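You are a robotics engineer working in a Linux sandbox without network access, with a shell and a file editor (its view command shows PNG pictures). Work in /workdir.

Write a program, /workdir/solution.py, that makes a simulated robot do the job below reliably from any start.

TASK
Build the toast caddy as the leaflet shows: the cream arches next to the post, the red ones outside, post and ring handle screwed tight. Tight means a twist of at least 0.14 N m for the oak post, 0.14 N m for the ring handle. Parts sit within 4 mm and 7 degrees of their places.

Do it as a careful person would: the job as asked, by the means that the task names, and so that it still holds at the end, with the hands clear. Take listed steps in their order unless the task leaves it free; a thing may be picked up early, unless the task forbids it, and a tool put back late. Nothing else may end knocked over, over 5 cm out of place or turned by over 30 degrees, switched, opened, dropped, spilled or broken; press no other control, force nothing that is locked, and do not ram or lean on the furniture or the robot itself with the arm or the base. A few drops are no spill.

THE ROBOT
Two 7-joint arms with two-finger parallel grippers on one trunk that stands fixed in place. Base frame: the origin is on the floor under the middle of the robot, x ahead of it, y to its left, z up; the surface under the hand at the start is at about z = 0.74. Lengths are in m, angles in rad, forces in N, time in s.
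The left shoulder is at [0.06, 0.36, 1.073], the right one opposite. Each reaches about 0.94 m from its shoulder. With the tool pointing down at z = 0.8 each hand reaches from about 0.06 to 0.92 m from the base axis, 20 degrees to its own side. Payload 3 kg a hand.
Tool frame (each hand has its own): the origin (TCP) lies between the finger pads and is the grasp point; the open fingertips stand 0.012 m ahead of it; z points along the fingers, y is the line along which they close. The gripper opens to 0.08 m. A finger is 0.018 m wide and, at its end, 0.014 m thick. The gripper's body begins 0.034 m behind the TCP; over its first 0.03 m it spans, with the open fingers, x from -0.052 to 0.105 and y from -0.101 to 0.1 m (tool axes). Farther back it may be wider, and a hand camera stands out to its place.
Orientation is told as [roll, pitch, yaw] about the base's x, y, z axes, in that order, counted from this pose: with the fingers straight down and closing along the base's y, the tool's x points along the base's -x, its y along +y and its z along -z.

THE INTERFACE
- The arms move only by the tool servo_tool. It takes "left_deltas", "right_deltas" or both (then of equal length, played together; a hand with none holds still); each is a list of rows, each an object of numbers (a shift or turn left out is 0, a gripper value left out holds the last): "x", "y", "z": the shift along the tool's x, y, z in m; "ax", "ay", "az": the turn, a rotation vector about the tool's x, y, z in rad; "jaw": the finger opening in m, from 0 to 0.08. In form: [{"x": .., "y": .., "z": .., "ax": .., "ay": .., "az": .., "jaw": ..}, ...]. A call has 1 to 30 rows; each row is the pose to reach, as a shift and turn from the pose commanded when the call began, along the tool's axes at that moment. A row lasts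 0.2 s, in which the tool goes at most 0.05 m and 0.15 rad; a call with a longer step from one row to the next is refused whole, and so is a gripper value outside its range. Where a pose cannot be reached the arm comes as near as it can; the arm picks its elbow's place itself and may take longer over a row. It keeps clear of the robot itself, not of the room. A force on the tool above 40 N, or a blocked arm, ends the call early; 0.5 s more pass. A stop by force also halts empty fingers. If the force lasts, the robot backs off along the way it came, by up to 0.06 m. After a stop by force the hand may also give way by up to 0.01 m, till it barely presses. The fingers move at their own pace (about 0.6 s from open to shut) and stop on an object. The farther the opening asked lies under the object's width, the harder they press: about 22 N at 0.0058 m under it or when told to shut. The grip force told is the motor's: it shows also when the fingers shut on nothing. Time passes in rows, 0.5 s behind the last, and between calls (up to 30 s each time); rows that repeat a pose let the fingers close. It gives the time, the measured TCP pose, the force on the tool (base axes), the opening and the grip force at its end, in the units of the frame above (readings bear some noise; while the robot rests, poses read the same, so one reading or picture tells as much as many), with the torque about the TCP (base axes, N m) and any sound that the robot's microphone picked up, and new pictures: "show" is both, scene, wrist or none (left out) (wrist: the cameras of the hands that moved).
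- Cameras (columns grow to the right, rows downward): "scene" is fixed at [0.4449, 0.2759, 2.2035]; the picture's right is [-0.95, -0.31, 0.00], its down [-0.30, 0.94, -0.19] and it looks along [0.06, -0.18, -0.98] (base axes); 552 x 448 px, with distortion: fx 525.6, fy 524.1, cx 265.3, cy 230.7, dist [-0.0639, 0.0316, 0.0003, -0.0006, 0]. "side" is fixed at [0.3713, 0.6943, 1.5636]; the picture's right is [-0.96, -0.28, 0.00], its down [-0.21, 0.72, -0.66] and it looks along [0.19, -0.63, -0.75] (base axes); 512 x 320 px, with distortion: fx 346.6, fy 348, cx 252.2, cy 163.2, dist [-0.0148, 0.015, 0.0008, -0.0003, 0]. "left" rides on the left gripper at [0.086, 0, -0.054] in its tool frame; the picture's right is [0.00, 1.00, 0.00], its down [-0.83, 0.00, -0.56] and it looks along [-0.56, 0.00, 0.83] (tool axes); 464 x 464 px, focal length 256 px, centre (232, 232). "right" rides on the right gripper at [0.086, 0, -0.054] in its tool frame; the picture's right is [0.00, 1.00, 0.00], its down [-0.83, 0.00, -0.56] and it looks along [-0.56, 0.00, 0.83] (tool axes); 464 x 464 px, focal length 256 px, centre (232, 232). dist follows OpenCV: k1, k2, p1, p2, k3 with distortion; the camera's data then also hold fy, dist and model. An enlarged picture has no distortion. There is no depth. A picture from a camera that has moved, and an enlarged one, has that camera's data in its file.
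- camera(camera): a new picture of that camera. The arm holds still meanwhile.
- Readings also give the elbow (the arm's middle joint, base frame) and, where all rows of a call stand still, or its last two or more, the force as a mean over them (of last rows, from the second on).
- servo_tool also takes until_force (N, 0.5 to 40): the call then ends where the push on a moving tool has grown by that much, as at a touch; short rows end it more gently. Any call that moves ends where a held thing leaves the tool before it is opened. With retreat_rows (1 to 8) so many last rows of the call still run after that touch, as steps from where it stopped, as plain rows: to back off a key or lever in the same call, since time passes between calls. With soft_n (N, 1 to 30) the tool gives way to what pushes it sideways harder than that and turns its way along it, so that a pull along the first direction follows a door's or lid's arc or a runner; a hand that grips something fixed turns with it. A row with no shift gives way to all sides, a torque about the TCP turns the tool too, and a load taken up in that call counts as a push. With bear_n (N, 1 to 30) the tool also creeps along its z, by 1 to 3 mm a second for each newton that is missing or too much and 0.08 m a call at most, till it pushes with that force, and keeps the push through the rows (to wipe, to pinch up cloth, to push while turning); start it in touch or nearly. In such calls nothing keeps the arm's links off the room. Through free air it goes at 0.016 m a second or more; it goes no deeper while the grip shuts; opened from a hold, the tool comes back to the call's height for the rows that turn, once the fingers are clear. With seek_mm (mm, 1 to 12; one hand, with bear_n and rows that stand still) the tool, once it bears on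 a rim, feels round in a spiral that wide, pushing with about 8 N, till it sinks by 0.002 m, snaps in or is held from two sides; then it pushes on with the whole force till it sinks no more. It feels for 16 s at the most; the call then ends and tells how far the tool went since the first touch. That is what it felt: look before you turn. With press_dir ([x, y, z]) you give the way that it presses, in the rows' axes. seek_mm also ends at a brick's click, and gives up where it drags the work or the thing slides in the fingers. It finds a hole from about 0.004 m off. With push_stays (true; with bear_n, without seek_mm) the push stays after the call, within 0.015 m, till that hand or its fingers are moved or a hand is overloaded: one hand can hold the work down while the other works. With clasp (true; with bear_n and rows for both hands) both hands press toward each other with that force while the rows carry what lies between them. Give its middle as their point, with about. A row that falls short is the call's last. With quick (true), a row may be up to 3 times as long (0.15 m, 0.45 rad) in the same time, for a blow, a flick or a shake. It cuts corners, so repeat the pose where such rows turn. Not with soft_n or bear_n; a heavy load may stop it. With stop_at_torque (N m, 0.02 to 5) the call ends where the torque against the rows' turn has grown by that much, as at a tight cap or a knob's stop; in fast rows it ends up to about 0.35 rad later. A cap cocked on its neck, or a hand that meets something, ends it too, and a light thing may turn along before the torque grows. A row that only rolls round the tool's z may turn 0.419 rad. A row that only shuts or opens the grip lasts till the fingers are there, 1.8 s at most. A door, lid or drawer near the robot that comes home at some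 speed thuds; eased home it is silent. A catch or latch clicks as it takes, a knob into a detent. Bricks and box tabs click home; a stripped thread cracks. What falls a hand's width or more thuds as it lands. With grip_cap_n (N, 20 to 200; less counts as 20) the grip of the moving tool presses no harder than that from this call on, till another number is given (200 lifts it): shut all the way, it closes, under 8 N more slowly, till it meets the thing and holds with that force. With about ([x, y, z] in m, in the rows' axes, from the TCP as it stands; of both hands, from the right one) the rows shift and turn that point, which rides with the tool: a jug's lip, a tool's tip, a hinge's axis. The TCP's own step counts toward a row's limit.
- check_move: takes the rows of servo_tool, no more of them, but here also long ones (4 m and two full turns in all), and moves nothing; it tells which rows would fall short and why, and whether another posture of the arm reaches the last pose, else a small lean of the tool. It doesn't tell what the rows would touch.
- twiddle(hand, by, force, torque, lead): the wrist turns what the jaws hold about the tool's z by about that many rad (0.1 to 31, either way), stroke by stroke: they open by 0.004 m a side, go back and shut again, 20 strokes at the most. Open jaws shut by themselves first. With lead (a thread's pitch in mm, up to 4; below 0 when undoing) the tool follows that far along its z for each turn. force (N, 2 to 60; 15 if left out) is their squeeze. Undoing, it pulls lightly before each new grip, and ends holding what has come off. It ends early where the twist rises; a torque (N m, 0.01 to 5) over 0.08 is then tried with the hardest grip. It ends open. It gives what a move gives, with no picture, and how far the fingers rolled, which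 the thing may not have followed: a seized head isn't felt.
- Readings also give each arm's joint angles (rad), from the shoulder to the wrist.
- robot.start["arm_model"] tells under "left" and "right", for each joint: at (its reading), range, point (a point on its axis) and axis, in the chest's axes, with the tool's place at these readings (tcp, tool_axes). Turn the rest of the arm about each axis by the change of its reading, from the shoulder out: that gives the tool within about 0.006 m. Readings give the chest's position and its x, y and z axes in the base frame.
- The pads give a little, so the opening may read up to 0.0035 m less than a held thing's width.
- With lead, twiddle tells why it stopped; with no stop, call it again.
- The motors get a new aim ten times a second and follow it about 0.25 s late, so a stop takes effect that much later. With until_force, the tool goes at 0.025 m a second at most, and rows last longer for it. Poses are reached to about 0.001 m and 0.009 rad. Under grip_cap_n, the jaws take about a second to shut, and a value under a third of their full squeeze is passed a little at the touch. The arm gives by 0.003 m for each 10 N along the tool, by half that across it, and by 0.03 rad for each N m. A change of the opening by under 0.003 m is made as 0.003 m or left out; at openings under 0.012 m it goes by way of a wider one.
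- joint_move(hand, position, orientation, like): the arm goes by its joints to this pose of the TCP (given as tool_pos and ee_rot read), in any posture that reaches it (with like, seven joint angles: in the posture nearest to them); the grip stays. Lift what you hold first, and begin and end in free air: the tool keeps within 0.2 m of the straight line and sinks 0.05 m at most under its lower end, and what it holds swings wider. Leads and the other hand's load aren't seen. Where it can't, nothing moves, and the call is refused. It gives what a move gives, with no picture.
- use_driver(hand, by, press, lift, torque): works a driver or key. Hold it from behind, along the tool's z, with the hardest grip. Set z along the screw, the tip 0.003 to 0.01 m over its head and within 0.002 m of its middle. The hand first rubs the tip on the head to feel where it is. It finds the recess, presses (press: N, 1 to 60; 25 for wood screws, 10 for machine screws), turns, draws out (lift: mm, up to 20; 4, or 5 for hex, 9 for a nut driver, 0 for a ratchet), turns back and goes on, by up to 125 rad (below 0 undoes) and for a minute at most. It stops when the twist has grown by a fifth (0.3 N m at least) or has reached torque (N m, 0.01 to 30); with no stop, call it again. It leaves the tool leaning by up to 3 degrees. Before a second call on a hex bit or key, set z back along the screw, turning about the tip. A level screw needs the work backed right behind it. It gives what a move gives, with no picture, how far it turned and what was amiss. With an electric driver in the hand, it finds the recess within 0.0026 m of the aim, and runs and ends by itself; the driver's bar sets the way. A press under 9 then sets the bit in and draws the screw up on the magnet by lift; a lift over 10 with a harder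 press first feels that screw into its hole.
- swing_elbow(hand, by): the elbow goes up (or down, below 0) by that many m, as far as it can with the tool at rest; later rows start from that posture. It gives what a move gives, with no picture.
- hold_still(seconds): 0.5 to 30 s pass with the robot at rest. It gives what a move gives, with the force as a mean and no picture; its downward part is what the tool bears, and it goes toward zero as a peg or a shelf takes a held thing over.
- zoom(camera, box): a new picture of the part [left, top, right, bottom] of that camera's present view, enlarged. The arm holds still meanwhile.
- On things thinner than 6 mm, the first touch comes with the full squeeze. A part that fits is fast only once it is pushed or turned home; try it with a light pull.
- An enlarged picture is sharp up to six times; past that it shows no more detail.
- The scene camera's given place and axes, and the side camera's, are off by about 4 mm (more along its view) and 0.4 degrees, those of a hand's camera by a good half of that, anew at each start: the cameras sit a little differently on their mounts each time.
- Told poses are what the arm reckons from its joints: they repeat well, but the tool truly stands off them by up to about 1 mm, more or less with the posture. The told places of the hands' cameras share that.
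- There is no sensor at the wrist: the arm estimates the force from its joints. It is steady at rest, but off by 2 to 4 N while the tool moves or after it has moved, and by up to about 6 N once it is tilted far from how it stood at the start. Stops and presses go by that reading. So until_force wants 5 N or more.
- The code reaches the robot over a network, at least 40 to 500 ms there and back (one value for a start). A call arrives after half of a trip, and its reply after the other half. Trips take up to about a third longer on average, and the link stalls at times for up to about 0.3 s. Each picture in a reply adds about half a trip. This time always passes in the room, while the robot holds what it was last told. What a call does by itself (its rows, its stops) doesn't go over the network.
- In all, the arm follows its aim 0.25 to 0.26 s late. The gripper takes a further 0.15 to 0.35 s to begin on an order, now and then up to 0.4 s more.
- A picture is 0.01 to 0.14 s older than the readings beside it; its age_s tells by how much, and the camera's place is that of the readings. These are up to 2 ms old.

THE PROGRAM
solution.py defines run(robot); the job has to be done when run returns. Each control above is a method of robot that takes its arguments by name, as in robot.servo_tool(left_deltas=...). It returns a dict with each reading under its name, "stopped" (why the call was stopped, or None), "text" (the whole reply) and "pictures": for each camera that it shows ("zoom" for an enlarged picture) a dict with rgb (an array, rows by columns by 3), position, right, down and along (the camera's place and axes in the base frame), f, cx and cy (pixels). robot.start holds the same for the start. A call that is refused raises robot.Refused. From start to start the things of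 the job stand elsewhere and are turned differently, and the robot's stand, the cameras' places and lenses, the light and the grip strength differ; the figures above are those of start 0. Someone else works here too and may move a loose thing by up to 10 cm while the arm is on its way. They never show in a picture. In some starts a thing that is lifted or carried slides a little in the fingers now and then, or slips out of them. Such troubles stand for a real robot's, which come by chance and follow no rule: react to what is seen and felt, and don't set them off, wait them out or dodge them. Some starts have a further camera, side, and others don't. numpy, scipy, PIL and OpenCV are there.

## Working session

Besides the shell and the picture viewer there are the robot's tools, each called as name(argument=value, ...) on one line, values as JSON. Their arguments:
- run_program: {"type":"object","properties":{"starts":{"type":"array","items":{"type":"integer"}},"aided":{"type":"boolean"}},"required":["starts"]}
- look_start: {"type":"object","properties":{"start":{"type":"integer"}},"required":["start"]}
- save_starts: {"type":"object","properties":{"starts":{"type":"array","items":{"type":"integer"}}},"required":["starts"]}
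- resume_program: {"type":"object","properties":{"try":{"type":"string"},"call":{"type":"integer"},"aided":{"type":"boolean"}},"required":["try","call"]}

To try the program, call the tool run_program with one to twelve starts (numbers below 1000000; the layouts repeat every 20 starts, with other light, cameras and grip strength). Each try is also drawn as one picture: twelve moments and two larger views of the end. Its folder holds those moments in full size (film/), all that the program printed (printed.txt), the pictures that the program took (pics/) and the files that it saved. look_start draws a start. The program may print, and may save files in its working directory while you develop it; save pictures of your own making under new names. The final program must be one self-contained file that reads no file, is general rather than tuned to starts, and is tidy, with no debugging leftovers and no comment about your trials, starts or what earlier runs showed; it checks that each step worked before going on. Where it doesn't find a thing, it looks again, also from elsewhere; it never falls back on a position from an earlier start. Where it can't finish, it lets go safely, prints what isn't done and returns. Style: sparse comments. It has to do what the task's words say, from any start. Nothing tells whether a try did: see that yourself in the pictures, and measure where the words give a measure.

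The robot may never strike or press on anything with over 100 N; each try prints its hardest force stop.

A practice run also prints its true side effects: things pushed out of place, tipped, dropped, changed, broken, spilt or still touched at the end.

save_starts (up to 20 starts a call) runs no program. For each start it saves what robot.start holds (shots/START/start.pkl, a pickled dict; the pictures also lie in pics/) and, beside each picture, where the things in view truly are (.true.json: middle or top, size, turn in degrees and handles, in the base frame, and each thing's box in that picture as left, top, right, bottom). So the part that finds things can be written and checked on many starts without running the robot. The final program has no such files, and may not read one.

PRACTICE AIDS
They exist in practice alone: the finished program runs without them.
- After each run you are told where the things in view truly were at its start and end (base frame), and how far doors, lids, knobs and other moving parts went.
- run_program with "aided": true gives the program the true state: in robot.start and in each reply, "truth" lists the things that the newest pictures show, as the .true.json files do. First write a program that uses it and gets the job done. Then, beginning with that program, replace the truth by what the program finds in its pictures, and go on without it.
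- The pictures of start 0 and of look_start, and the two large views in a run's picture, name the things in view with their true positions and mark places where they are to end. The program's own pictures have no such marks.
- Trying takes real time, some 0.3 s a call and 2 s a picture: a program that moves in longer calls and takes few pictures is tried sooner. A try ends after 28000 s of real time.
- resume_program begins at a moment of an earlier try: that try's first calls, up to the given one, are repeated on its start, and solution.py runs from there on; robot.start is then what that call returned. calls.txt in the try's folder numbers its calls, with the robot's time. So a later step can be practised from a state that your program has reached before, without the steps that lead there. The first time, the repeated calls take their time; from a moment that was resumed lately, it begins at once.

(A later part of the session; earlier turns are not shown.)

```bash
cd /workdir/dev; cat p1.py p3.py
```

```text
"""Builds the toast caddy: post, crumb trays, cream arches, red arches, pots, ring handle."""
from collections import namedtuple
from copy import copy
from functools import partial
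from itertools import islice, takewhile

import cv2
import numpy as np
from scipy.ndimage import binary_closing, binary_dilation, binary_opening, distance_transform_edt
from scipy.optimize import least_squares
from scipy.spatial import cKDTree
from scipy.spatial.transform import Rotation

TABLE, BOARD = 0.740, 0.748
UP = np.array([0.0, 0.0, 1.0])


class Trouble(Exception):
    """A step did not work."""


def best_first(items):
    return sorted(items, key=lambda item: -item[0])


# ---------------------------------------------------------------- geometry

def turn(vector):
    return Rotation.from_rotvec(vector).as_matrix()


def rotvec(R):
    return Rotation.from_matrix(R).as_rotvec()


def pose(p=(0, 0, 0), R=None):
    T = np.eye(4)
    T[:3, 3] = p
    if R is not None:
        T[:3, :3] = R
    return T


def shift(x=0.0, y=0.0, z=0.0):
    return pose((x, y, z))


def rx(a):
    return pose(R=turn([a, 0, 0]))


def ry(a):
    return pose(R=turn([0, a, 0]))


def rz(a):
    return pose(R=turn([0, 0, a]))


def inv(T):
    return pose(-T[:3, :3].T @ T[:3, 3], T[:3, :3].T)


def apply(T, points):
    return np.asarray(points) @ T[:3, :3].T + T[:3, 3]


def unit(v):
    return v / np.maximum(np.linalg.norm(v, axis=-1, keepdims=True), 1e-12)


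def yaw_of(T):
    return np.arctan2(T[1, 0], T[0, 0])


def gap(A, B):
    return np.linalg.norm(A[:3, 3] - B[:3, 3]), np.linalg.norm(rotvec(A[:3, :3].T @ B[:3, :3]))


def swing(a, b):
    """Rotation vector of the shortest turn from direction a to direction b."""
    axis = np.cross(a, b)
    return unit(axis) * np.arctan2(np.linalg.norm(axis), a @ b)


DOWN = ry(np.pi)
LENS = pose((0.0856, 0, -0.0547), np.array([[0, -0.827, -0.562], [1, 0, 0], [0, -0.562, 0.827]]))


def tool_down(p, yaw=0.0, pitch=0.0):
    return pose(p) @ rz(yaw) @ ry(pitch) @ DOWN


def looking_at(point, distance, yaw=0.0, pitch=0.0):
    """Tool pose that has the point in the middle of the hand's picture."""
    T = tool_down((0, 0, 0), yaw, pitch)
    return pose(point - apply(T @ LENS, [0, 0, distance])) @ T


# ---------------------------------------------------------------- arms

class Arm:
    def __init__(self, job, name):
        self.job, self.robot, self.name = job, job.robot, name
        self.side = 1 if name == "left" else -1
        start = self.robot.start
        model = start["arm_model"][name]
        chest = pose(start["chest position"], np.array(start["chest axes"]).T)
        self.q0 = np.array(model["at"])
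        self.limits = np.array(model["range"])
        self.points = apply(chest, model["point"])
        self.axes = np.array(model["axis"]) @ chest[:3, :3].T
        self.tcp0 = chest @ pose(model["tcp"], np.array(model["tool_axes"]).T)
        self.sense = int(np.sign(self.axes[6] @ self.tcp0[:3, 2]))
        self.mount, self.cast = np.zeros(6), np.zeros(2)
        self.home = tool_down((0.42, 0.42 * self.side, 1.08))
        self.load = self.grip = self.grasp = None

    def read(self, what):
        return np.array(self.job.state[f"{self.name}_{what}"])

    @property
    def tool(self):
        R = Rotation.from_euler("xyz", self.read("ee_rot")).as_matrix()
        return pose(self.read("tool_pos"), R) @ DOWN

    @property
    def width(self):
        return float(self.read("gripper_width"))

    @property
    def joints(self):
        return self.read("joint angles")

    @property
    def wound(self):
        """The shoulder has turned itself round, which costs reach."""
        return abs(self.joints[2]) > 1.3

    def forward(self, q):
        T, points, axes = np.eye(4), [], []
        turns = turn(self.axes * (q - self.q0)[:, None])
        for point, axis, R in zip(self.points, self.axes, turns):
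            points.append(apply(T, point))
            axes.append(T[:3, :3] @ axis)
            T = T @ pose(point - R @ point, R)
        return T @ self.tcp0, np.array(points), np.array(axes)

    def solve(self, goal):
        """Joint angles with the elbow up, and how far they are from the arm's limits."""
        q = self.q0.copy()
        q[[2, 4]] = 0
        reach = goal[:2, 3] - self.points[0, :2]
        q[0] = np.arctan2(reach[1], reach[0]) * self.axes[0, 2]
        T = self.forward(q)[0]
        upright = turn(swing(T[:3, 2], goal[:3, 2])) @ T[:3, :3]
        q[6] += rotvec(goal[:3, :3] @ upright.T) @ goal[:3, 2] * self.sense
        for _ in range(25):
            T, points, axes = self.forward(q)
            error = np.r_[goal[:3, 3] - T[:3, 3], 0.3 * rotvec(goal[:3, :3] @ T[:3, :3].T)]
            if np.linalg.norm(error) < 5e-4:
                break
            J = np.r_[np.cross(axes, T[:3, 3] - points).T, 0.3 * axes.T] * [1, 1, 0.4, 1, 1, 1, 1]
            step = J.T @ np.linalg.solve(J @ J.T + 1e-4 * np.eye(6), error) * [1, 1, 0.4, 1, 1, 1, 1]
            q += step * min(1, 0.5 / np.abs(step).max())
        else:
            return q, -1.0
        middle = self.limits[6].mean()
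        q[6] = middle + (q[6] - middle + np.pi) % (2 * np.pi) - np.pi
        margin = np.minimum(q - self.limits[:, 0], self.limits[:, 1] - q)
        margin[3] -= 0.35
        return q, margin.min()

    def winding(self, q):
        """How far the wrist may still roll clockwise, and the other way."""
        return np.abs(self.limits[6] - q[6])[::-self.sense] - 0.3

    def path(self, goals, speed=1.0):
        """Poses of single rows through the goals; the wrist rolls the way its joint allows."""
        T, wrist, poses = self.tool, self.joints[6], []
        for goal in goals:
            lean = swing(T[:3, 2], goal[:3, 2])
            roll = rotvec((turn(lean) @ T[:3, :3]).T @ goal[:3, :3])[2]
            move = goal[:3, 3] - T[:3, 3]
            if abs(roll) > 0.3 or np.linalg.norm(move[:2]) > 0.1:
                end = self.solve(goal)[0][6]
                roll += 2 * np.pi * np.round((self.sense * (end - wrist) - roll) / (2 * np.pi))
                wrist = end
            angle = np.hypot(np.linalg.norm(lean), roll)
            count = int(np.ceil(max(np.linalg.norm(move) / 0.048, angle / 0.14, 1e-3) / speed))
            for s in np.arange(1, count + 1) / count:
                poses.append(pose(T[:3, 3] + s * move, turn(s * lean) @ T[:3, :3]) @ rz(s * roll))
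            T = goal
        return poses

    def spheres(self, T, q, rolling=False):
        """Centres and radii of spheres that enclose the hand and the arm."""
        links = self.forward(q)[1]
        hand = [(0, y, -0.07) for y in (-0.07, 0, 0.07)] + [(0, -0.03, -0.01), (0, 0.03, -0.01), (0.08, 0, -0.06), (0, 0, -0.07)]
        centres = np.r_[np.linspace(links[1], links[3], 4), np.linspace(links[3], links[5], 7),
                        np.linspace(links[5], apply(T, [0, 0, -0.14]), 3), apply(T, hand)]
        return centres, np.r_[[0.07] * 14, [0.045] * 3, [0.03] * 3, 0.115 * rolling]

    def rows(self, origin, poses, jaw=None):
        rows, last = [], np.zeros(3)
        for T in poses:
            D = inv(origin) @ T
            r = rotvec(D[:3, :3])
            last = min(r, r - 2 * np.pi * unit(r), key=lambda v: np.linalg.norm(v - last))
            rows.append(dict(zip(("x", "y", "z", "ax", "ay", "az"), map(float, np.r_[D[:3, 3], last]))))
            if jaw is not None:
                rows[-1]["jaw"] = float(np.clip(jaw, 0, 0.08))
        return rows

    def reaches(self, *goals):
        poses = self.path(goals)
        rows = self.rows(self.tool, poses[::-(len(poses) // 12 + 1)][::-1])
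        try:
            text = self.robot.check_move(**{self.name + "_deltas": rows})["text"]  #D
            if "short" in text: note("    no reach", self.name, goals[-1][:3, 3] * 1e3, goals[-1][:3, 2], self.solve(goals[-1])[1], text[:140], text[140:280])  #D
            return "short" not in text  #D
            return "short" not in self.robot.check_move(**{self.name + "_deltas": rows})["text"]
        except self.robot.Refused:
            return False

    def play(self, poses, jaw=None, **options):
        """Runs the rows; false if they ended at a touch that was felt for."""
        origin, stopped = self.tool, None
        for k in range(0, len(poses), 30):
            rows = self.rows(origin, poses[k:k + 30], jaw)
            stopped = self.job.call("servo_tool", **{self.name + "_deltas": rows}, **options)["stopped"]
            origin = poses[k:k + 30][-1]
            if stopped:
                break
        if stopped and "until_force" not in options:
            raise Trouble(f"the {self.name} hand was stopped")
        return not stopped

    def feel(self):
        if self.load and self.width < 0.45 * self.grasp.width:
            part, self.load = self.load, None
            part.T = self.tool @ self.grip
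            part.T[2, 3] -= part.floor - TABLE - 0.01
            raise Trouble(f"the {part.kind.name} slipped out of the fingers")

    def go(self, *goals, jaw=None, speed=1.0, **options):
        return self.play(self.path(goals, speed), jaw, **options)

    def jaw(self, width):
        self.play([self.tool], width)
        return self.width


# ---------------------------------------------------------------- grasps and clearance

# A grasp is a tool pose in the part's frame. One without a cost only picks up: the other hand must take over.
Grasp = namedtuple("Grasp", "pose width opening cost")
# A pinch is a place for the pads, to be reached from any side. Without a closing line, the part is round there.
Pinch = namedtuple("Pinch", "point closing width ease")
Plan = namedtuple("Plan", "score arm part grasp pick fits")
X, Y = np.eye(3)[:2]


def grip_pose(point, along, closing):
    return pose(point, np.c_[np.cross(closing, along), closing, along])


def grasps(point, along, closing, width, opening, *costs):
    """A grasp one way round, or with two costs both ways."""
    return [Grasp(grip_pose(point, along, way * closing), width, opening, cost) for way, cost in zip((1, -1), costs)]


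def leaning(angle):
    return np.array([np.sin(angle), 0, np.cos(angle)])


def on_arch(height, angle):
    """The point of an arch's outer rim that faces this way."""
    t = np.arctan2(0.059 * np.sin(angle), 0.047 * np.cos(angle))
    return np.array([0.059 * np.sin(t), 0, height - 0.047 + 0.047 * np.cos(t)])


def arch_grasps(height):
    return [grasp for lean, cost in ((0, 0.1), (0.3, 0.1), (0.45, 0), (0.6, 0.1))
            for grasp in grasps(on_arch(height, lean) + 0.002 * leaning(lean), -leaning(lean), Y, 0.005, 0.018, cost, cost + 0.25)]


def arch_pinches(height):
    sites = [(on_arch(height, a) - 0.007 * leaning(a), leaning(a)) for a in (-1.5, -1.1, -0.7, -0.35, 0, 0.35, 0.7, 1.1, 1.5)]
    sites += [(np.array([x, 0, z]), X) for x in (-0.052, 0.052) for z in np.arange(0.009, height - 0.06, 0.02)]
    return [pinch for point, normal in sites for pinch in (Pinch(point, normal, 0.014, 0), Pinch(point, Y, 0.005, 0.2))]


POT_GRASPS = (grasps(0.034 * UP, -UP, Y, 0.052, 0.07, 0) + grasps(0.038 * UP, -UP, Y, 0.052, 0.062, 0.2)
              + grasps(0.034 * UP, -leaning(0.35), Y, 0.052, 0.066, 0.5, 0.5))
GRASPS = {TALL: arch_grasps(0.095), LOW: arch_grasps(0.074), BUTTER: POT_GRASPS, JAM: POT_GRASPS,
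          TRAY: [grasp for x, lean, cost in ((0, 0, 0), (0.015, 0, 0.1), (0.015, 0.3, 0.25), (-0.015, 0.3, 0.3))
                 for grasp in grasps((x, 0, 0.017 + 0.005 * lean), -leaning(lean), Y, 0.046, 0.06, cost, cost)],
          POST: grasps(0.102 * UP, -UP, Y, 0.025, 0.045, 0),
          RING: grasps(0.06 * UP, -UP, Y, 0.0075, 0.024, 0) + grasps(0.04 * UP, -UP, X, 0.052, 0.072, 0.6)}

POT_PINCHES = [Pinch(z * UP, None, 0.052, -20 * z) for z in (0.006, 0.02, 0.033)]
PINCHES = {TALL: arch_pinches(0.095), LOW: arch_pinches(0.074), BUTTER: POT_PINCHES, JAM: POT_PINCHES,
           TRAY: [Pinch((x, 0, 0.0075), Y, 0.046, -10 * abs(x)) for x in (-0.026, -0.013, 0, 0.013, 0.026)]
           + [Pinch((0, y, 0.0075), X, 0.074, -10 * abs(y)) for y in (-0.01, 0, 0.01)]
           + [Pinch((0, y, 0.0075), UP, 0.015, -1) for y in (-0.018, 0.018)],
           POST: [Pinch(z * UP, None, 0.025, -10 * abs(z - 0.045)) for z in np.linspace(0.006, 0.106, 9)],
           RING: [Pinch(z * UP, None, 0.025, 70 * (z - 0.007)) for z in (0.002, 0.007)]
           + [Pinch(0.04 * UP, leaning(a), 0.052, -0.7) for a in (0.97, 1.57, 2.17)]
           + [Pinch(0.04 * UP + 0.022 * leaning(a), closing, 0.0075, -1.2)
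              for a in np.linspace(-2, 2, 9) for closing in (leaning(a), Y)]}


def pinch_grasps(part):
    """Grasps from above for a part as it lies, drawn back so far that the fingertips clear the floor; each with its ease."""
    up, floor = part.T[2, :3], part.floor - part.T[2, 3]
    rounds = [apply(rz(np.arctan2(up[1], up[0]) + k * np.pi / 8), Y) for k in range(8)]
    for point, line, width, ease in PINCHES[part.kind]:
        opening = min(width + 0.014, 0.08)
        for closing in (way * c for c in (rounds if line is None else [line]) for way in (1, -1) if abs(c @ up) < 0.65):
            for lean in (0, -0.25, 0.25, -0.5, 0.5, -0.8, 0.8):
                along = turn(lean * closing) @ unit(closing * (closing @ up) - up)
                tips = apply(grip_pose(point, along, closing), box((-0.009, 0.009), (-opening / 2 - 0.014, opening / 2 + 0.014), (0.012,)))
                back = np.clip((floor + 0.003 - (tips @ up).min()) / -(along @ up), 0, 0.008)
                yield Grasp(grip_pose(point - back * along, along, closing), width, opening, None), ease - 0.7 * abs(lean) - abs(closing @ up)


# How high over its place a part first meets something, how high at most it may be let go, and the step in feeling for it.
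ENTRY = {TALL: (0.018, 0.011, 0.00065), LOW: (0.018, 0.011, 0.00065), TRAY: (0.013, 0.002, 0.0009),
         BUTTER: (0.008, 0.0055, 0.0012), JAM: (0.008, 0.0055, 0.0012), POST: (0.012, 0.006, 0.0008), RING: (0.012, 0.006, 0.0008)}
RACK = [box((s * 0.039, s * 0.065), (-0.025, 0.025), (0, 0.018)) for s in (1, -1)]
SHUT = box((-0.009, 0.009), (-0.0155, 0.0155), (-0.034, 0.012))
CLOUDS = {"base": cloud(BASE_PIECES + POT_RINGS + STUD, 0.005), "rack": cloud(RACK, 0.004), "leaflet": cloud(LEAFLET, 0.012, 30000)}


def hand_pieces(width):
    return finger_pieces(width) + PALM


def distance(points, pieces):
    """From the nearest point to the pieces' bounding boxes; below zero inside."""
    low, high = np.array([p.min(0) for p in pieces]), np.array([p.max(0) for p in pieces])
    points = points[np.all((points > low.min(0) - 0.03) & (points < high.max(0) + 0.03), axis=1)]
    d = np.maximum(low - points[:, None], points[:, None] - high)
    return np.min(np.linalg.norm(np.maximum(d, 0), axis=2) + np.minimum(d.max(2), 0), initial=0.03)


def clearance(points, T, width, floor=TABLE):
    """Room round the fingers, and round the rest of the hand."""
    local = apply(inv(T), points)
    fingers = [box((-0.009, 0.009), (s * width / 2, s * (width / 2 + thick)), z) for s in (1, -1)
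               for thick, z in ((0.014, (0.012, -0.009)), (0.018, (-0.009, -0.015)), (0.025, (-0.015, -0.036)))]
    tips, body = (apply(T, np.concatenate(pieces))[:, 2].min() - floor for pieces in (fingers, PALM))
    return min(distance(local, fingers), tips + 0.002), min(distance(local, PALM), body - 0.012)


def rating(arm, points, poses, width, floor=TABLE):
    """How good it is to have the hand at these poses; None if they are blocked or out of reach."""
    if poses[0][2, 2] > -0.55:
        return None
    fingers = body = 1.0
    for T in poses:
        fingers, body = np.minimum((fingers, body), clearance(points, T, width, floor))
        if fingers < -0.0025 or body < 0.002:
            return None
    margin = arm.solve(poses[0])[1]
    if margin < -0.3:
        return None
    return min(fingers, 0.005) * 150 + min(fingers, 0) * 300 + min(body, 0.016) * 70 + min(margin, 0.4) * 2 - 0.3 * poses[0][2, 2]


def apart(a, b):
    """Room between two sets of spheres."""
    return (np.linalg.norm(a[0][:, None] - b[0], axis=2) - a[1][:, None] - b[1]).min()


def raised(T, z):
    return shift(z=max(0, z - T[2, 3])) @ T


class Part:
    """A part with its pose; known is false from the first touch until it has been seen at rest again."""

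    def __init__(self, kind, T):
        self.kind, self.T, self.origin = kind, T, T
        self.known, self.upset, self.tight = True, False, False
        self.turned, self.twists = 0.0, []

    @property
    def centre(self):
        return apply(self.T, self.kind.centre)

    @property
    def points(self):
        return apply(self.T, self.kind.cloud)

    @property
    def pieces(self):
        return moved(self.kind.pieces, self.T)

    @property
    def floor(self):
        return max(self.points[:, 2].min(), TABLE - 0.002)
```

```bash
cd /workdir/dev; cat p2.py
```

```text
# ---------------------------------------------------------------- shapes, as lists of convex pieces

def box(x, y, z):
    return np.array([[a, b, c] for a in x for b in y for c in z], float)


def circle(r, z, n=32):
    a = np.arange(n) * 2 * np.pi / n
    return np.c_[r * np.cos(a), r * np.sin(a), np.full(n, z)]


def cylinder(r, z0, z1):
    return np.r_[circle(r, z0), circle(r, z1)]


def rounded(x, y, r, z):
    corner = circle(r, z, 16)
    return np.concatenate([corner[(4 * k + np.arange(5)) % 16] + [sx * (x - r), sy * (y - r), 0]
                           for k, (sx, sy) in enumerate(((1, 1), (-1, 1), (-1, -1), (1, -1)))])


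def chain(sections):
    return [np.r_[a, b] for a, b in zip(sections, sections[1:])]


def arch_pieces(height):
    def section(c, s, z):
        return np.array([[a * c, y, z + b * s] for a, b in ((0.059, 0.047), (0.045, 0.033)) for y in (-0.0025, 0.0025)])
    bow = [section(np.cos(a), np.sin(a), height - 0.047) for a in np.linspace(0, np.pi, 15)]
    return chain([section(1, 0, 0), *bow, section(-1, 0, 0)])


def ring_pieces():
    tube = circle(0.0037, 0, 10) + [0.022, 0, 0]
    return chain([apply(shift(z=0.040) @ ry(a), tube) for a in np.linspace(0, 2 * np.pi, 21)])


def finger_pieces(width):
    pieces = []
    for s in (1, -1):
        def section(half, inner, outer, z):
            return box((-half, half), (s * (width / 2 + inner), s * (width / 2 + outer)), (z,))
        pieces += chain([section(0.009, 0, 0.014, 0.012), section(0.009, 0, 0.014, -0.007)])
        pieces += chain([section(0.0105, 0.008, 0.0145, -0.007), section(0.0105, 0.012, 0.025, -0.025),
                         section(0.0105, 0.006, 0.025, -0.036)])
    return pieces


PALM = [box((-0.021, 0.021), (-0.101, 0.101), (-0.034, -0.11)), box((-0.052, -0.02), (-0.015, 0.015), (-0.04, -0.078)),
        box((0.068, 0.106), (-0.014, 0.014), (-0.034, -0.075)), box((0.03, 0.08), (-0.006, 0.006), (-0.06, -0.1)),
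        cylinder(0.046, -0.1, -0.25), box((-0.06, 0.06), (-0.09, 0.09), (-0.11, -0.16))]


def moved(pieces, T):
    return [apply(T, piece) for piece in pieces]


def cloud(pieces, spacing, count=4000):
    """Points spread through convex pieces, about so far apart."""
    rng, points = np.random.default_rng(0), []
    for piece in pieces:
        corners = piece[rng.integers(len(piece), size=(count, 3))]
        inner = np.einsum("nk,nkd->nd", rng.dirichlet([0.6] * 3, count), corners)
        points.append(np.r_[piece, inner])
    points = np.concatenate(points)
    return points[np.unique(np.round(points / spacing), axis=0, return_index=True)[1]]


class Kind:
    """A sort of thing: pieces with their materials (None: a mirror), sharp rims, and the ways in which it can lie."""

    def __init__(self, name, pieces, materials, rests, rims=(), spins=2, sure=0.3):
        self.name, self.pieces, self.rests, self.rims, self.sure = name, pieces, rests, rims, sure
        self.spins = [rz(2 * np.pi * k / spins) for k in range(spins)]
        self.materials = [materials] * len(pieces) if isinstance(materials, str) else materials
        corners = np.concatenate(pieces)
        self.centre = (corners.min(0) + corners.max(0)) / 2
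        self.radius = np.linalg.norm(corners - self.centre, axis=1).max()
        self.cloud = cloud(pieces, max(0.003, self.radius / 30))
        self.shown = [(piece, material) for piece, material in zip(pieces, self.materials) if material]
        self.samples = {}
        for material in dict.fromkeys(m for _, m in self.shown):
            points = cloud([0.75 * p + 0.25 * p.mean(0) for p, m in self.shown if m == material], 0.002, 300)
            self.samples[material] = np.random.default_rng(0).permutation(points)[:40]


STANDING = [np.eye(4)]
TALL = Kind("cream arch", arch_pieces(0.095), "cream", STANDING + [rx(np.pi / 2)])
LOW = Kind("red arch", arch_pieces(0.074), "red", STANDING + [rx(np.pi / 2)])
POST = Kind("oak post", [cylinder(0.0125, 0, 0.016), cylinder(0.0125, 0.016, 0.112), cylinder(0.003, 0.112, 0.124)],
            ["brass", "wood", "steel"], STANDING + [rx(np.pi / 2)], [circle(0.0125, 0.112)], 16, 0.11)
TRAY_RIM = rounded(0.037, 0.023, 0.005, 0.015)
TRAY = Kind("crumb tray", [TRAY_RIM, np.r_[TRAY_RIM, TRAY_RIM * [1, 1, 0]]], ["steel", None], STANDING)
BUTTER, JAM = (Kind(name, [np.r_[circle(0.023, 0), circle(0.0251, 0.0009), cylinder(0.026, 0.003, 0.04)]], material, STANDING + [rx(np.pi / 2), rx(np.pi)],
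                    [circle(0.0225, 0.04)], 16) for name, material in (("butter pot", "brass"), ("jam pot", "blue")))
BUTTER.samples["brass"] = np.r_[circle(0.0235, 0.018, 20), circle(0.0235, 0.034, 20)]
RING = Kind("ring handle", [cylinder(0.0125, 0, 0.016)] + ring_pieces(), "brass", [rx(1.7)] + STANDING)
ARCHES, SCREWED, HOLLOW = (TALL, LOW), (POST, RING), (TRAY, BUTTER, JAM)
LEAFLET = [np.r_[box((0, 0.193), (-0.21, 0.21), (0,)), box((0.134,), (-0.21, 0.21), (0.265,))]]

# The base's frame lies on the table under the stud, x along the base.
DECK, RAIL, SEAT = 0.012, 0.030, 0.018
SLOTS, TRAY_X, POT_X = (0.040, 0.062, 0.084, 0.106), 0.073, 0.153
BASE_PIECES = [box((-0.188, 0.188), (-0.068, 0.068), (0, DECK))] + [box((-0.12, 0.12), (s * 0.039, s * 0.0645), (DECK, RAIL)) for s in (1, -1)]
POT_RINGS = [piece + [s * POT_X, 0, 0] for s in (1, -1) for piece in chain([
    apply(rz(a), box((0.0274, 0.031), (0,), (DECK, DECK + 0.008))) for a in np.linspace(0, 2 * np.pi, 17)])]
STUD = [cylinder(0.016, DECK, SEAT), cylinder(0.004, SEAT, RAIL)]


def base_edges():
    """Points on the base's upper edges, and the directions from them onto the bright top faces."""
    points, inward = [], []

    def line(a, b, z, n, toward):
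        for p in np.linspace(a, b, n):
            points.append([*p, z])
            inward.append([*toward, 0])

    for sx in (1, -1):
        for sy in (1, -1):
            for x in SLOTS:
                for s in (1, -1):
                    line((sx * x + s * 0.003, sy * 0.047), (sx * x + s * 0.003, sy * 0.057), RAIL, 3, (s, 0))
                    line((sx * x - 0.001, sy * 0.052 + s * 0.0078), (sx * x + 0.001, sy * 0.052 + s * 0.0078), RAIL, 2, (0, s))
            line((sx * 0.008, sy * 0.039), (sx * 0.115, sy * 0.039), RAIL, 6, (0, sy))
            line((sx * 0.12, sy * 0.043), (sx * 0.12, sy * 0.061), RAIL, 3, (-sx, 0))
            line((sx * 0.042, sy * 0.0243), (sx * 0.104, sy * 0.0243), DECK + 0.003, 4, (0, sy))
            line((sx * TRAY_X + sy * 0.0384, -0.018), (sx * TRAY_X + sy * 0.0384, 0.018), DECK + 0.003, 4, (sy, 0))
        for r, s in ((0.0274, 1), (0.031, -1)):
            for p in circle(1, 0, 20):
                line(p[:2] * r + [sx * POT_X, 0], p[:2] * r + [sx * POT_X, 0], DECK + 0.008, 1, s * p[:2])
    return np.array(points), np.array(inward, float)


BASE_POINTS, BASE_INWARD = base_edges()


# ---------------------------------------------------------------- pictures

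# Ranges of log(red / green) and log(green / blue), with the softness of their borders.
MATERIALS = {"wood": (0.13, 0.40, 0.22, 0.62, 0.03), "cream": (-0.07, 0.16, 0.045, 0.26, 0.04),
             "red": (0.36, 3, -0.15, 0.36, 0.04), "steel": (-0.13, 0.09, -0.12, 0.085, 0.02),
             "paper": (-0.06, 0.10, -0.05, 0.16, 0.02), "brass": (-0.3, 0.7, 0.56, 4, 0.04),
             "blue": (-1.5, 0.0, -2, -0.15, 0.03), "teal": (-1, -0.22, -0.14, 0.12, 0.03)}
WOOD = np.array([0.225, 0.33])
FALLEN = np.r_[[0.005] * 3, [0.1] * 3]


def sample(image, uv):
    """Interpolated values at pixel positions; zero outside."""
    grid = (uv.reshape(-1, 2) - 0.5).astype(np.float32)
    count = len(grid)
    grid = np.r_[grid, np.zeros((-count % 1024, 2), np.float32)].reshape(-1, 1024, 2)
    values = cv2.remap(image, np.clip(grid, -9, 9999), None, cv2.INTER_LINEAR)
    return values.reshape(-1, *image.shape[2:])[:count].reshape(*uv.shape[:-1], *image.shape[2:])


class Sight:
    """What a camera at some pose can see."""

    def __init__(self, lens, f=256.0, middle=(232, 232), shape=(464, 464)):
        self.lens, self.f, self.middle = lens, f, np.array(middle)
        self.depth = np.full(shape, 9, np.float32)
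        self.free = np.ones(shape, np.float32)
        self.free[[0, 1, -2, -1]] = self.free[:, [0, 1, -2, -1]] = 0

    def project(self, points, lens=None):
        lens = self.lens if lens is None else lens
        local = (points - lens[:3, 3]) @ lens[:3, :3]
        return local[..., :2] / np.maximum(local[..., 2:], 0.01) * self.f + self.middle

    def scale(self, points):
        """Metres a pixel."""
        return np.maximum((points - self.lens[:3, 3]) @ self.lens[:3, 2], 0.01) / self.f

    def ground(self, uv, z):
        rays = np.c_[(uv - self.middle) / self.f, np.ones(len(uv))] @ self.lens[:3, :3].T
        return self.lens[:3, 3] + rays * ((z - self.lens[2, 3]) / np.minimum(rays[:, 2], -0.05))[:, None]

    def draw(self, pieces):
        """Depth picture of convex pieces, each at the depth of its middle."""
        image = np.full(self.free.shape, 9, np.float32)
        depths = [float((piece.mean(0) - self.lens[:3, 3]) @ self.lens[:3, 2]) for piece in pieces]
        for depth, piece in best_first(zip(depths, pieces)):
            if depth > 0.02:
                hull = cv2.convexHull(np.clip((self.project(piece) - 0.5) * 16, -1e5, 1e5).astype(np.int32))
                cv2.fillConvexPoly(image, hull, depth, shift=4)
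        return image

    def grown(self, pieces, margin):
        size = 2 * int(margin * self.f) + 1
        return cv2.erode(self.draw(pieces), np.ones((size, size), np.uint8))

    def hide(self, pieces, margin=0.008):
        self.free = self.free * (self.grown(pieces, margin) > 8)

    def behind(self, pieces):
        """The same view, with these things known to stand in it."""
        other = copy(self)
        other.depth = np.minimum(self.depth, self.grown(pieces, 0.005))
        return other

    def shows(self, points):
        uv = self.project(points)
        return (sample(self.free, uv) > 0.99) & (self.scale(points) * self.f < sample(self.depth, uv))


class View(Sight):
    def __init__(self, picture, arm):
        u, _, vt = np.linalg.svd(np.c_[picture["right"], picture["down"], picture["along"]])
        self.arm, self.told = arm, pose(picture["position"], u @ vt)
        super().__init__(nudged(self.told, np.zeros(3), arm.mount), picture["f"],
                         (picture["cx"], picture["cy"]), picture["rgb"].shape[:2])
        self.rgb = cv2.GaussianBlur(picture["rgb"].astype(np.float32), (0, 0), 0.7)
        log = np.log(self.rgb + 6)
        self.light = log.mean(2)
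        self.tint = log[..., :2] - log[..., 1:]
        self.masks = {}
        palm = box((-0.021, 0.021), (-0.08, 0.08), (-0.033, -0.04))
        self.hide(moved(finger_pieces(arm.width) + [palm], self.told @ inv(LENS)), 0.025)

    def mask(self, material):
        if material == "table" and material not in self.masks:
            top = cv2.erode(np.uint8(self.mask("wood") + self.mask("teal") > 0.5), np.ones((9, 9), np.uint8))
            self.masks[material] = np.zeros_like(self.light)
            if top.any():
                cv2.fillConvexPoly(self.masks[material], cv2.convexHull(cv2.findNonZero(top)), 1)
        if material not in self.masks:
            a0, a1, b0, b1, soft = MATERIALS[material]
            tint = self.tint - self.arm.cast
            inside = np.minimum(tint - [a0, b0], [a1, b1] - tint).min(2)
            self.masks[material] = np.clip(0.5 + inside / (2 * soft), 0, 1).astype(np.float32)
        return self.masks[material]


def outline(view, kind, T):
    """Points on a thing's outline (in its own frame), their outward normals in the picture, and their materials."""
    lens = inv(T) @ view.lens
    spacing = max(2.5, kind.radius / view.scale(apply(T, kind.centre)) / 14)
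    points, normals, materials = [], [], []
    for piece, material in [*kind.shown, *((rim, "") for rim in kind.rims if lens[2, 3] > rim[0, 2] + 0.02)]:
        uv = view.project(piece, lens)
        order = cv2.convexHull(uv.astype(np.float32), returnPoints=False)[:, 0]
        order = np.r_[order, order[0]]
        steps = np.diff(uv[order], axis=0)
        arc = np.r_[0, np.cumsum(np.linalg.norm(steps, axis=1))]
        at = np.linspace(0, arc[-1], int(np.clip(arc[-1] / spacing, 4, 200)) + 1)[:-1] + 1e-6
        k = np.clip(np.searchsorted(arc, at) - 1, 0, len(steps) - 1)
        s = ((at - arc[k]) / np.maximum(arc[k + 1] - arc[k], 1e-9))[:, None]
        points.append(piece[order[k]] * (1 - s) + piece[order[k + 1]] * s)
        normals.append(unit(steps[k] @ [[0, -1], [1, 0]]))
        materials += [material] * len(k)
    points, normals, materials = np.concatenate(points), np.concatenate(normals), np.array(materials)
    uv = view.project(points, lens)
    outer = sample(view.draw([apply(T, piece) for piece, _ in kind.shown]), uv + 2 * normals) > 6
    keep = (outer | (materials == "")) & view.shows(apply(T, points))
    return points[keep], normals[keep], materials[keep]


def strongest(response, offsets, reach):
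    """Place and height of each row's best peak, near ones preferred."""
    peaks = (response[:, 1:-1] >= response[:, :-2]) & (response[:, 1:-1] >= response[:, 2:])
    k = np.argmax(response[:, 1:-1] * peaks * np.exp(-0.7 * (offsets[1:-1] / reach) ** 2), axis=1) + 1
    a, b, c = (response[np.arange(len(k)), k + d] for d in (-1, 0, 1))
    fine = np.clip(0.5 * (a - c) / np.minimum(a - 2 * b + c, -1e-9), -0.5, 0.5)
    return offsets[k] + fine * (offsets[1] - offsets[0]), b * peaks[np.arange(len(k)), k - 1]


def probe(view, world, normals, reach):
    """Pixel positions across edges, their offsets, and the reach in pixels."""
    reach = max(2.0, reach / np.median(view.scale(world)))
    offsets = np.arange(-np.ceil(reach) - 1, np.ceil(reach) + 2)
    return view.project(world)[:, None] + offsets[:, None] * normals[:, None], offsets, reach


def slope(image, uv, normals):
    along = normals @ [[0, 1.5], [-1.5, 0]]
    return sum(sample(image, uv + (normals + k * along)[:, None]) - sample(image, uv - (normals - k * along)[:, None])
               for k in (-1, 0, 1)) / 3


class Match:
    """Model points with the edge places found for them in one view."""

    def __init__(self, view, points, normals, uv, found, weight):
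        self.view, self.points, self.normals, self.weight = view, points, normals, weight
        self.target = uv + found[:, None] * normals

    def misses(self, T, lens=None):
        world = apply(T, self.points)
        return ((self.view.project(world, lens) - self.target) * self.normals).sum(1) * self.view.scale(world)


def match_thing(view, kind, T, reach):
    points, normals, materials = outline(view, kind, T)
    if len(points) < 6:
        return None
    uv, offsets, reach = probe(view, apply(T, points), normals, reach)
    response = np.sqrt(np.linalg.norm(slope(view.rgb, uv, normals), axis=2) / 60)
    for material in set(materials) - {""}:
        own, mask = materials == material, view.mask(material)
        inner, outer = (sum(sample(mask, uv[own] + s * d * normals[own, None]) for d in (1.5, 3)) / 2 for s in (-1, 1))
< truncated lines 303-368 >
...p.arange(0.15, 1.0, cell), np.arange(-0.55, 0.55, cell)
    grid = np.stack(np.meshgrid(xs, ys, indexing="ij"), -1)
    slopes = {}
    for z in set(BASE_POINTS[:, 2]):
        total, seen = 0, 0
        for view in views:
            uv = view.project(np.dstack([grid, np.full(grid.shape[:2], TABLE + z)]))
            light = cv2.GaussianBlur(sample(view.light, uv), (0, 0), 0.6)
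            free = cv2.erode(sample(view.free, uv), np.ones((5, 5), np.uint8))
            wood = cv2.dilate(sample(view.mask("wood"), uv), np.ones((3, 3), np.uint8))
            total, seen = total + np.tanh(np.array(np.gradient(light)) / 0.15) * free * wood, seen + free
        slopes[z] = (total / np.maximum(seen, 1)).astype(np.float32)
    best, pad = (0, None), 100
    for yaw in np.radians(np.arange(-90, 90, 1.5)):
        cells = np.round(apply(rz(yaw), BASE_POINTS)[:, :2] / cell).astype(int) + pad
        score = np.zeros((len(xs) - 2 * pad, len(ys) - 2 * pad), np.float32)
        for (i, j), z, (a, b, _) in zip(cells, BASE_POINTS[:, 2], apply(rz(yaw), BASE_INWARD)):
            gx, gy = slopes[z][:, i:i + score.shape[0], j:j + score.shape[1]]
            score += np.float32(a) * gx + np.float32(b) * gy
        i, j = np.unravel_index(score.argmax(), score.shape)
        if score[i, j] > best[0]:
            best = score[i, j], shift(xs[i + pad], ys[j + pad], TABLE) @ rz(yaw)
    return fit_base(views, best[1]) if best[0] else (None, 0.0)


def find_loaded(views, base, fitted):
    """Where a base has gone whose edges are largely hidden, from the parts that it carries."""
    rng, count = np.random.default_rng(4), 20000
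    masks = {kind: [{m: small_patches(view, kind, m) for m in kind.samples} for view in views] for kind, _ in fitted}

    def marks(poses):
        return sum(coverage(views, masks[kind], kind, poses @ place) for kind, place in fitted)

    poses = base @ poses_from(rng.uniform(-0.11, 0.11, (count, 3)) * [1, 1, 0], np.outer(rng.normal(0, 0.3, count), UP))
    poses, score = climb(marks, poses[np.argsort(-marks(poses))[:30]], np.zeros(3), [0.006, 0.006, 0, 0, 0, 0.05], (2, 1, 0.5, 0.25), 60)
    T = poses[score.argmax()]
    pieces = [piece for kind, place in fitted for piece in moved(kind.pieces, T @ place)]
    return fit_base([view.behind(pieces) for view in views], T)


def calibrate(views, base):
    """Find how a hand's camera sits on its mount, from views of the base."""
    arm = views[0].arm
    fits = [fit_base([view], base, (0.005, 0.005, 0.005, 0.01, 0.01, 0.02), (0.006, 0.004, 0.002, 0.0012)) for view in views]
    matches = [match_base(view, T, 0.001) for view, (T, share) in zip(views, fits) if share > 0.3]
    spread = np.r_[[0.003] * 3, [0.005] * 3, 0.01, 0.01, 0.0007, 3e-4, 3e-4, 0.03, ([5e-4] * 3 + [1e-3] * 3) * len(matches)]

    def misses(x):
        steps = (x * spread).reshape(-1, 6)
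        T, out = nudged(base, np.zeros(3), steps[1]), [x]
        for m, error in zip(matches, steps[2:]):
            r = m.misses(T, nudged(m.view.told, np.zeros(3), steps[0] + error)) / 3e-4
            out.append(np.sign(r) * np.sqrt(0.4 * m.weight * np.log1p(r ** 2)))
        return np.concatenate(out)

    steps = (least_squares(misses, np.zeros(len(spread))).x * spread).reshape(-1, 6)
    arm.mount = steps[0]
    return nudged(base, np.zeros(3), steps[1]), len(matches)


def find_leaflet(views):
    """The tent's foot is a straight edge between paper and table, of known length."""
    rng = np.random.default_rng(0)
    along = np.linspace(-0.2, 0.2, 17)
    paper = np.c_[np.full(17, 0.002), along, np.full(17, 0.004)]
    front = paper * [-4, 1, 0]
    ends = box((0, 0.01), (-0.23, -0.222, 0.222, 0.23), (0,))

    def marks(places):
        poses = turns_about(UP, places[:, 2])
        poses[:, :3, 3] = np.c_[places[:, :2], np.full(len(places), TABLE)]
        total = 0
        for view in views:
            a, b, c = (view.project(spread_over(poses, points)) for points in (paper, front, ends))
            edge = sample(view.mask("paper"), a) * sample(view.mask("wood"), b)
            total = total + ((edge - 0.4) * sample(view.free, a) * sample(view.free, b)).sum(1)
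            total = total - (sample(view.mask("paper"), c) * sample(view.free, c)).sum(1)
        return total

    places = rng.uniform([0.55, -0.4, -0.6], [1.05, 0.4, 0.6], (30000, 3))
    for size in (1, 0.5, 0.25):
        places = places[np.argsort(-marks(places))[:20]].repeat(100, 0) + rng.normal(0, size, (2000, 3)) * [0.005, 0.03, 0.03]
    score = marks(places)
    x, y, yaw = places[score.argmax()]
    return shift(x, y, TABLE) @ rz(yaw) if score.max() > 4 else None


def find_boards(views):
    """Points just under the top of the drying boards."""
    grid = np.mgrid[0.1:1.0:0.006, -0.8:0.8:0.006, BOARD:BOARD + 1].transpose(1, 2, 3, 0)[:, :, 0]
    votes = sum(sample(view.mask("teal") - view.mask("wood"), view.project(grid)) * view.shows(grid) for view in views)
    return grid[binary_closing(binary_opening(votes > 0.5, np.ones((3, 3))), np.ones((15, 15)))] - 0.002 * UP


def poses_from(shifts, turns):
    poses = np.tile(np.eye(4), (*shifts.shape[:-1], 1, 1))
    poses[..., :3, 3], poses[..., :3, :3] = shifts, turn(turns.reshape(-1, 3)).reshape(*turns.shape, 3)
    return poses


def turns_about(axis, angles):
    return poses_from(np.zeros((len(angles), 3)), np.outer(angles, axis))


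def spread_over(poses, points):
    return points @ poses[:, :3, :3].transpose(0, 2, 1) + poses[:, None, :3, 3]


def small_patches(view, kind, material):
    """The material's mask over the table, without areas that are too broad for this kind of thing."""
    mask = view.mask(material) * view.free
    if material == "wood":
        return mask
    broad = 0.08 if kind in HOLLOW else 0.045
    size = int(broad * view.f / (view.lens[2, 3] - TABLE - 0.03)) | 1
    mask = mask - cv2.morphologyEx(cv2.blur(mask, (3, 3)), cv2.MORPH_OPEN, np.ones((size, size), np.uint8))
    return np.maximum(mask, 0) * view.mask("table")


def coverage(views, masks, kind, poses, strict=True):
    """For each pose, how well the thing's inside shows its own colours."""
    score = 1.0
    for material, points in kind.samples.items():
        world, hit, seen = spread_over(poses, points), 0, 0
        for view, own in zip(views, masks):
            shown = view.shows(world)
            hit, seen = hit + (sample(own[material], view.project(world)) * shown).mean(1), seen + shown.mean(1)
        share = hit / np.maximum(seen, 0.6)
        trim = len(kind.samples) > 1 and material != "wood"
        score = score * (1 - 0.7 * (1 - np.tanh(3 * share)) * np.minimum(seen + strict, 1) if trim else share)
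    return score


def flanks(views, poses, blur):
    """For each pose of the post, which has the table's colour, how clearly its long edges show."""
    axis, total, seen = spread_over(poses, np.outer(np.linspace(0.022, 0.106, 7), UP)), 0, 0
    for view in views:
        side, shown = unit(np.cross(poses[:, None, :3, 2], axis - view.lens[:3, 3])), view.shows(axis)
        for way in (side, -side):
            inner, outer = (sample(view.rgb, view.project(axis + (0.0125 + d) * way)) for d in (-blur, blur))
            total, seen = total + (np.tanh(np.linalg.norm(inner - outer, axis=2) / 30) * shown).mean(1), seen + shown.mean(1)
    return total / np.maximum(seen, 2)


def proposals(view, masks, kind, rests, rng, tries=3000):
    """Random resting poses that put a point of the thing on a pixel of its colour."""
    for material in (m for m in kind.samples if m != "wood"):
        pixels = np.argwhere(cv2.blur(masks[material], (2, 2)) > 0.6)[:, ::-1] + 0.0
        pixels = pixels[np.all(np.abs(view.ground(pixels, TABLE + 0.02)[:, :2] - [0.6, 0]) < [0.42, 0.8], axis=1)]
        for rest in rests if len(pixels) else ():
            T = turns_about(UP, rng.uniform(-np.pi, np.pi, tries)) @ rest
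            T[:, 2, 3] = rng.choice([TABLE, BOARD], tries) - apply(rest, kind.cloud)[:, 2].min()
            points = np.einsum("nij,nj->ni", T[:, :3, :3], rng.choice(kind.samples[material], tries)) + T[:, :3, 3]
            T[:, :3, 3] += view.ground(rng.choice(pixels, tries), points[:, 2]) - points
            yield T


def climb(marks, poses, centre, spread, sizes, count):
    """Random search round each pose for a better mark; spread is along and about the pose's own axes."""
    rng = np.random.default_rng(2)
    for size in sizes:
        steps = rng.normal(0, size, (len(poses), count, 6)) * spread
        steps[:, 0] = 0
        trials = poses[:, None] @ poses_from(centre + steps[..., :3], steps[..., 3:]) @ pose(-centre)
        score = marks(trials.reshape(-1, 4, 4)).reshape(len(poses), count)
        poses = trials[np.arange(len(poses)), score.argmax(1)]
    return poses, score.max(1)


def find(views, kind, rests, count):
    """Resting poses at which things of this kind show, best first, each with a mark from 0 to 1."""
    rng = np.random.default_rng(1)
    masks = [{m: small_patches(view, kind, m) for m in kind.samples} for view in views]
    poses = [T for view, own in zip(views, masks) for T in proposals(view, own, kind, rests, rng)]
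    if not poses:
        return []
    poses, marks = np.concatenate(poses), partial(coverage, views, masks, kind)
    score, found = marks(poses), []
    for _ in range(2 * count + 3 * len(rests) + 5):
        if score.max() < 0.2:
            break
        T = poses[score.argmax()]
        near = 0.015 if kind in ARCHES and T[2, 2] > 0.9 else 0.022
        score[(np.linalg.norm(poses[:, :3, 3] - T[:3, 3], axis=1) < near) & (np.abs(poses[:, 2, 2] - T[2, 2]) < 0.5)] = 0
        upright = np.abs(T[2, :3]) > 0.8
        T = climb(marks, T[None], kind.centre, np.r_[0.08 * kind.radius * ~upright, 0.2 * upright], (1, 0.6, 0.4, 0.25), 200)[0][0]
        T, share = fit_thing(views, kind, T, slack(kind, T), (0.008, 0.005, 0.003))
        usual = abs(T[2, 2] - rests[0][2, 2]) < 0.6
        found.append((share * marks(T[None])[0] * (1 if usual else 0.8), T))
    best = []
    for mark, T in best_first(found):
        if all(np.linalg.norm(apply(T, kind.centre) - apply(other, kind.centre)) > 0.017 for _, other in best):
            best.append((mark, T))
    return best[:count]


def find_fallen(views, kind, others, near, reach):
    """Poses of any tilt at which the thing shows, with their marks. Starts from the room that has its colours in all views."""
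    rng, cell = np.random.default_rng(3), 0.004
    masks = [{m: small_patches(view, kind, m) for m in kind.samples} for view in views]
    low, high = near[:2] - reach, near[:2] + reach
    grid, away = np.mgrid[low[0]:high[0]:cell, low[1]:high[1]:cell, TABLE + 0.002:TABLE + 0.16:cell].transpose(1, 2, 3, 0), {}
    shown, taken = [view.shows(grid) for view in views], np.zeros(grid.shape[:3], bool)

    def cells(points):
        return tuple(np.moveaxis(np.clip(np.round((points - grid[0, 0, 0]) / cell).astype(int), 0, np.array(taken.shape) - 1), -1, 0))

    taken[cells(others)] = True
    taken = binary_dilation(taken)
    for material in (m for m in kind.samples if m != "wood"):
        hit = sum(sample(own[material], view.project(grid)) * s for view, own, s in zip(views, masks, shown))
        filled = (hit > np.maximum(0.6 * sum(shown), 1.3)) & ~taken
        if filled.any():
            away[material] = distance_transform_edt(~filled) * cell
    if not away:
        return []

    def closeness(poses):
        score = 0
        for material, distances in away.items():
            world = spread_over(poses, kind.samples[material][:24])
            weight = 0.2 if kind is POST and material == "steel" else 1
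            score = score + weight * (np.exp(-distances[cells(world)] / 0.008) * (world[..., 2] > TABLE - 0.004)).mean(1)
        return score * flanks(views, poses, 0.003) * (poses[:, 2, 3] + 0.11 * poses[:, 2, 2] > TABLE + 0.005) if kind is POST else score

    def marks(poses):
        world = spread_over(poses, kind.cloud[::len(kind.cloud) // 40])
        score = coverage(views, masks, kind, poses) * (~taken[cells(world)] & (world[..., 2] > TABLE - 0.004)).mean(1)
        return score * np.tanh(2 * flanks(views, poses, 0.0015)) if kind is POST else score

    count, material = 30000, next(iter(away))
    poses = turns_about(UP, rng.uniform(-np.pi, np.pi, count)) @ rng.choice(kind.rests, count)
    poses = poses @ poses_from(np.zeros((count, 3)), rng.normal(0, 1, (count, 3)) * rng.choice([0.05, 0.4, 1.2], (count, 1)))
    poses[:, :3, 3] = rng.choice(grid[away[material] == 0], count)
    poses = poses @ poses_from(-rng.choice(kind.samples[material], count), np.zeros((count, 3)))
    poses = poses[np.argsort(-closeness(poses))[:300]]
    poses, _ = climb(closeness, poses, kind.centre, FALLEN, (2, 1.5, 1, 0.7), 40)
    poses, score = climb(marks, poses, kind.centre, FALLEN, (0.8, 0.5), 20)
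    found = []
    for _ in range(12):
        T = poses[score.argmax()]
        alike = np.abs(poses[:, :3, 2] @ T[:3, 2]) > 0.96
        score[alike & (np.linalg.norm(spread_over(poses, kind.centre[None])[:, 0] - apply(T, kind.centre), axis=1) < 0.012)] = 0
        T = climb(marks, T[None], kind.centre, FALLEN, (0.6, 0.4, 0.25), 150)[0][0]
        for way in [T] + [nudged(T, kind.centre, np.r_[0, 0, 0, np.pi, 0, 0])] * (kind in (BUTTER, JAM)):
            if kind is TRAY and way[2, 2] < 0:
                way = nudged(way, TRAY_RIM.mean(0), np.r_[0, 0, 0, np.pi, 0, 0])
            way, share = fit_thing(views, kind, way, FALLEN, (0.007, 0.005, 0.003, 0.002, 0.0012))
            found.append((share * marks(way[None])[0], way))
    return found


def track(views, kind, guess, spread, centre=None):
    """The pose near a guess at which a thing shows best, with its mark."""
    centre = kind.centre if centre is None else centre
    masks = [{m: view.mask(m) for m in kind.samples} for view in views]

    def marks(poses):
        steps = pose(-centre) @ inv(guess) @ poses @ pose(centre)
        steps = np.c_[steps[:, :3, 3], rotvec(steps[:, :3, :3])] / spread
        return coverage(views, masks, kind, poses, False) - 0.004 * (steps ** 2).sum(1)

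    found = []
    for start, trust in ((guess, 1.15), (climb(marks, guess[None], centre, spread, (1.5, 1, 0.6, 0.3), 300)[0][0], 1)):
        T, share = fit_thing(views, kind, start, spread, (0.005, 0.003, 0.002, 0.001, 0.001), guess, centre)
        mark = share * coverage(views, masks, kind, T[None], False)[0]
        found.append((trust * mark * share, mark, T))
    return max(found, key=lambda item: item[0])[1:]


def slack(kind, T):
    """How loosely a resting thing's guess is held in a fit, along and about its own axes."""
    upright = np.abs(T[2, :3]) > 0.8
    held_up = kind in (TALL, LOW, POST) and T[2, 2] > 0.9
    spin = 0.05 if held_up else 0.2
    return np.r_[np.where(upright, 0.003, 0.007), np.where(upright, spin, 0.02 if held_up else 0.12)]
```

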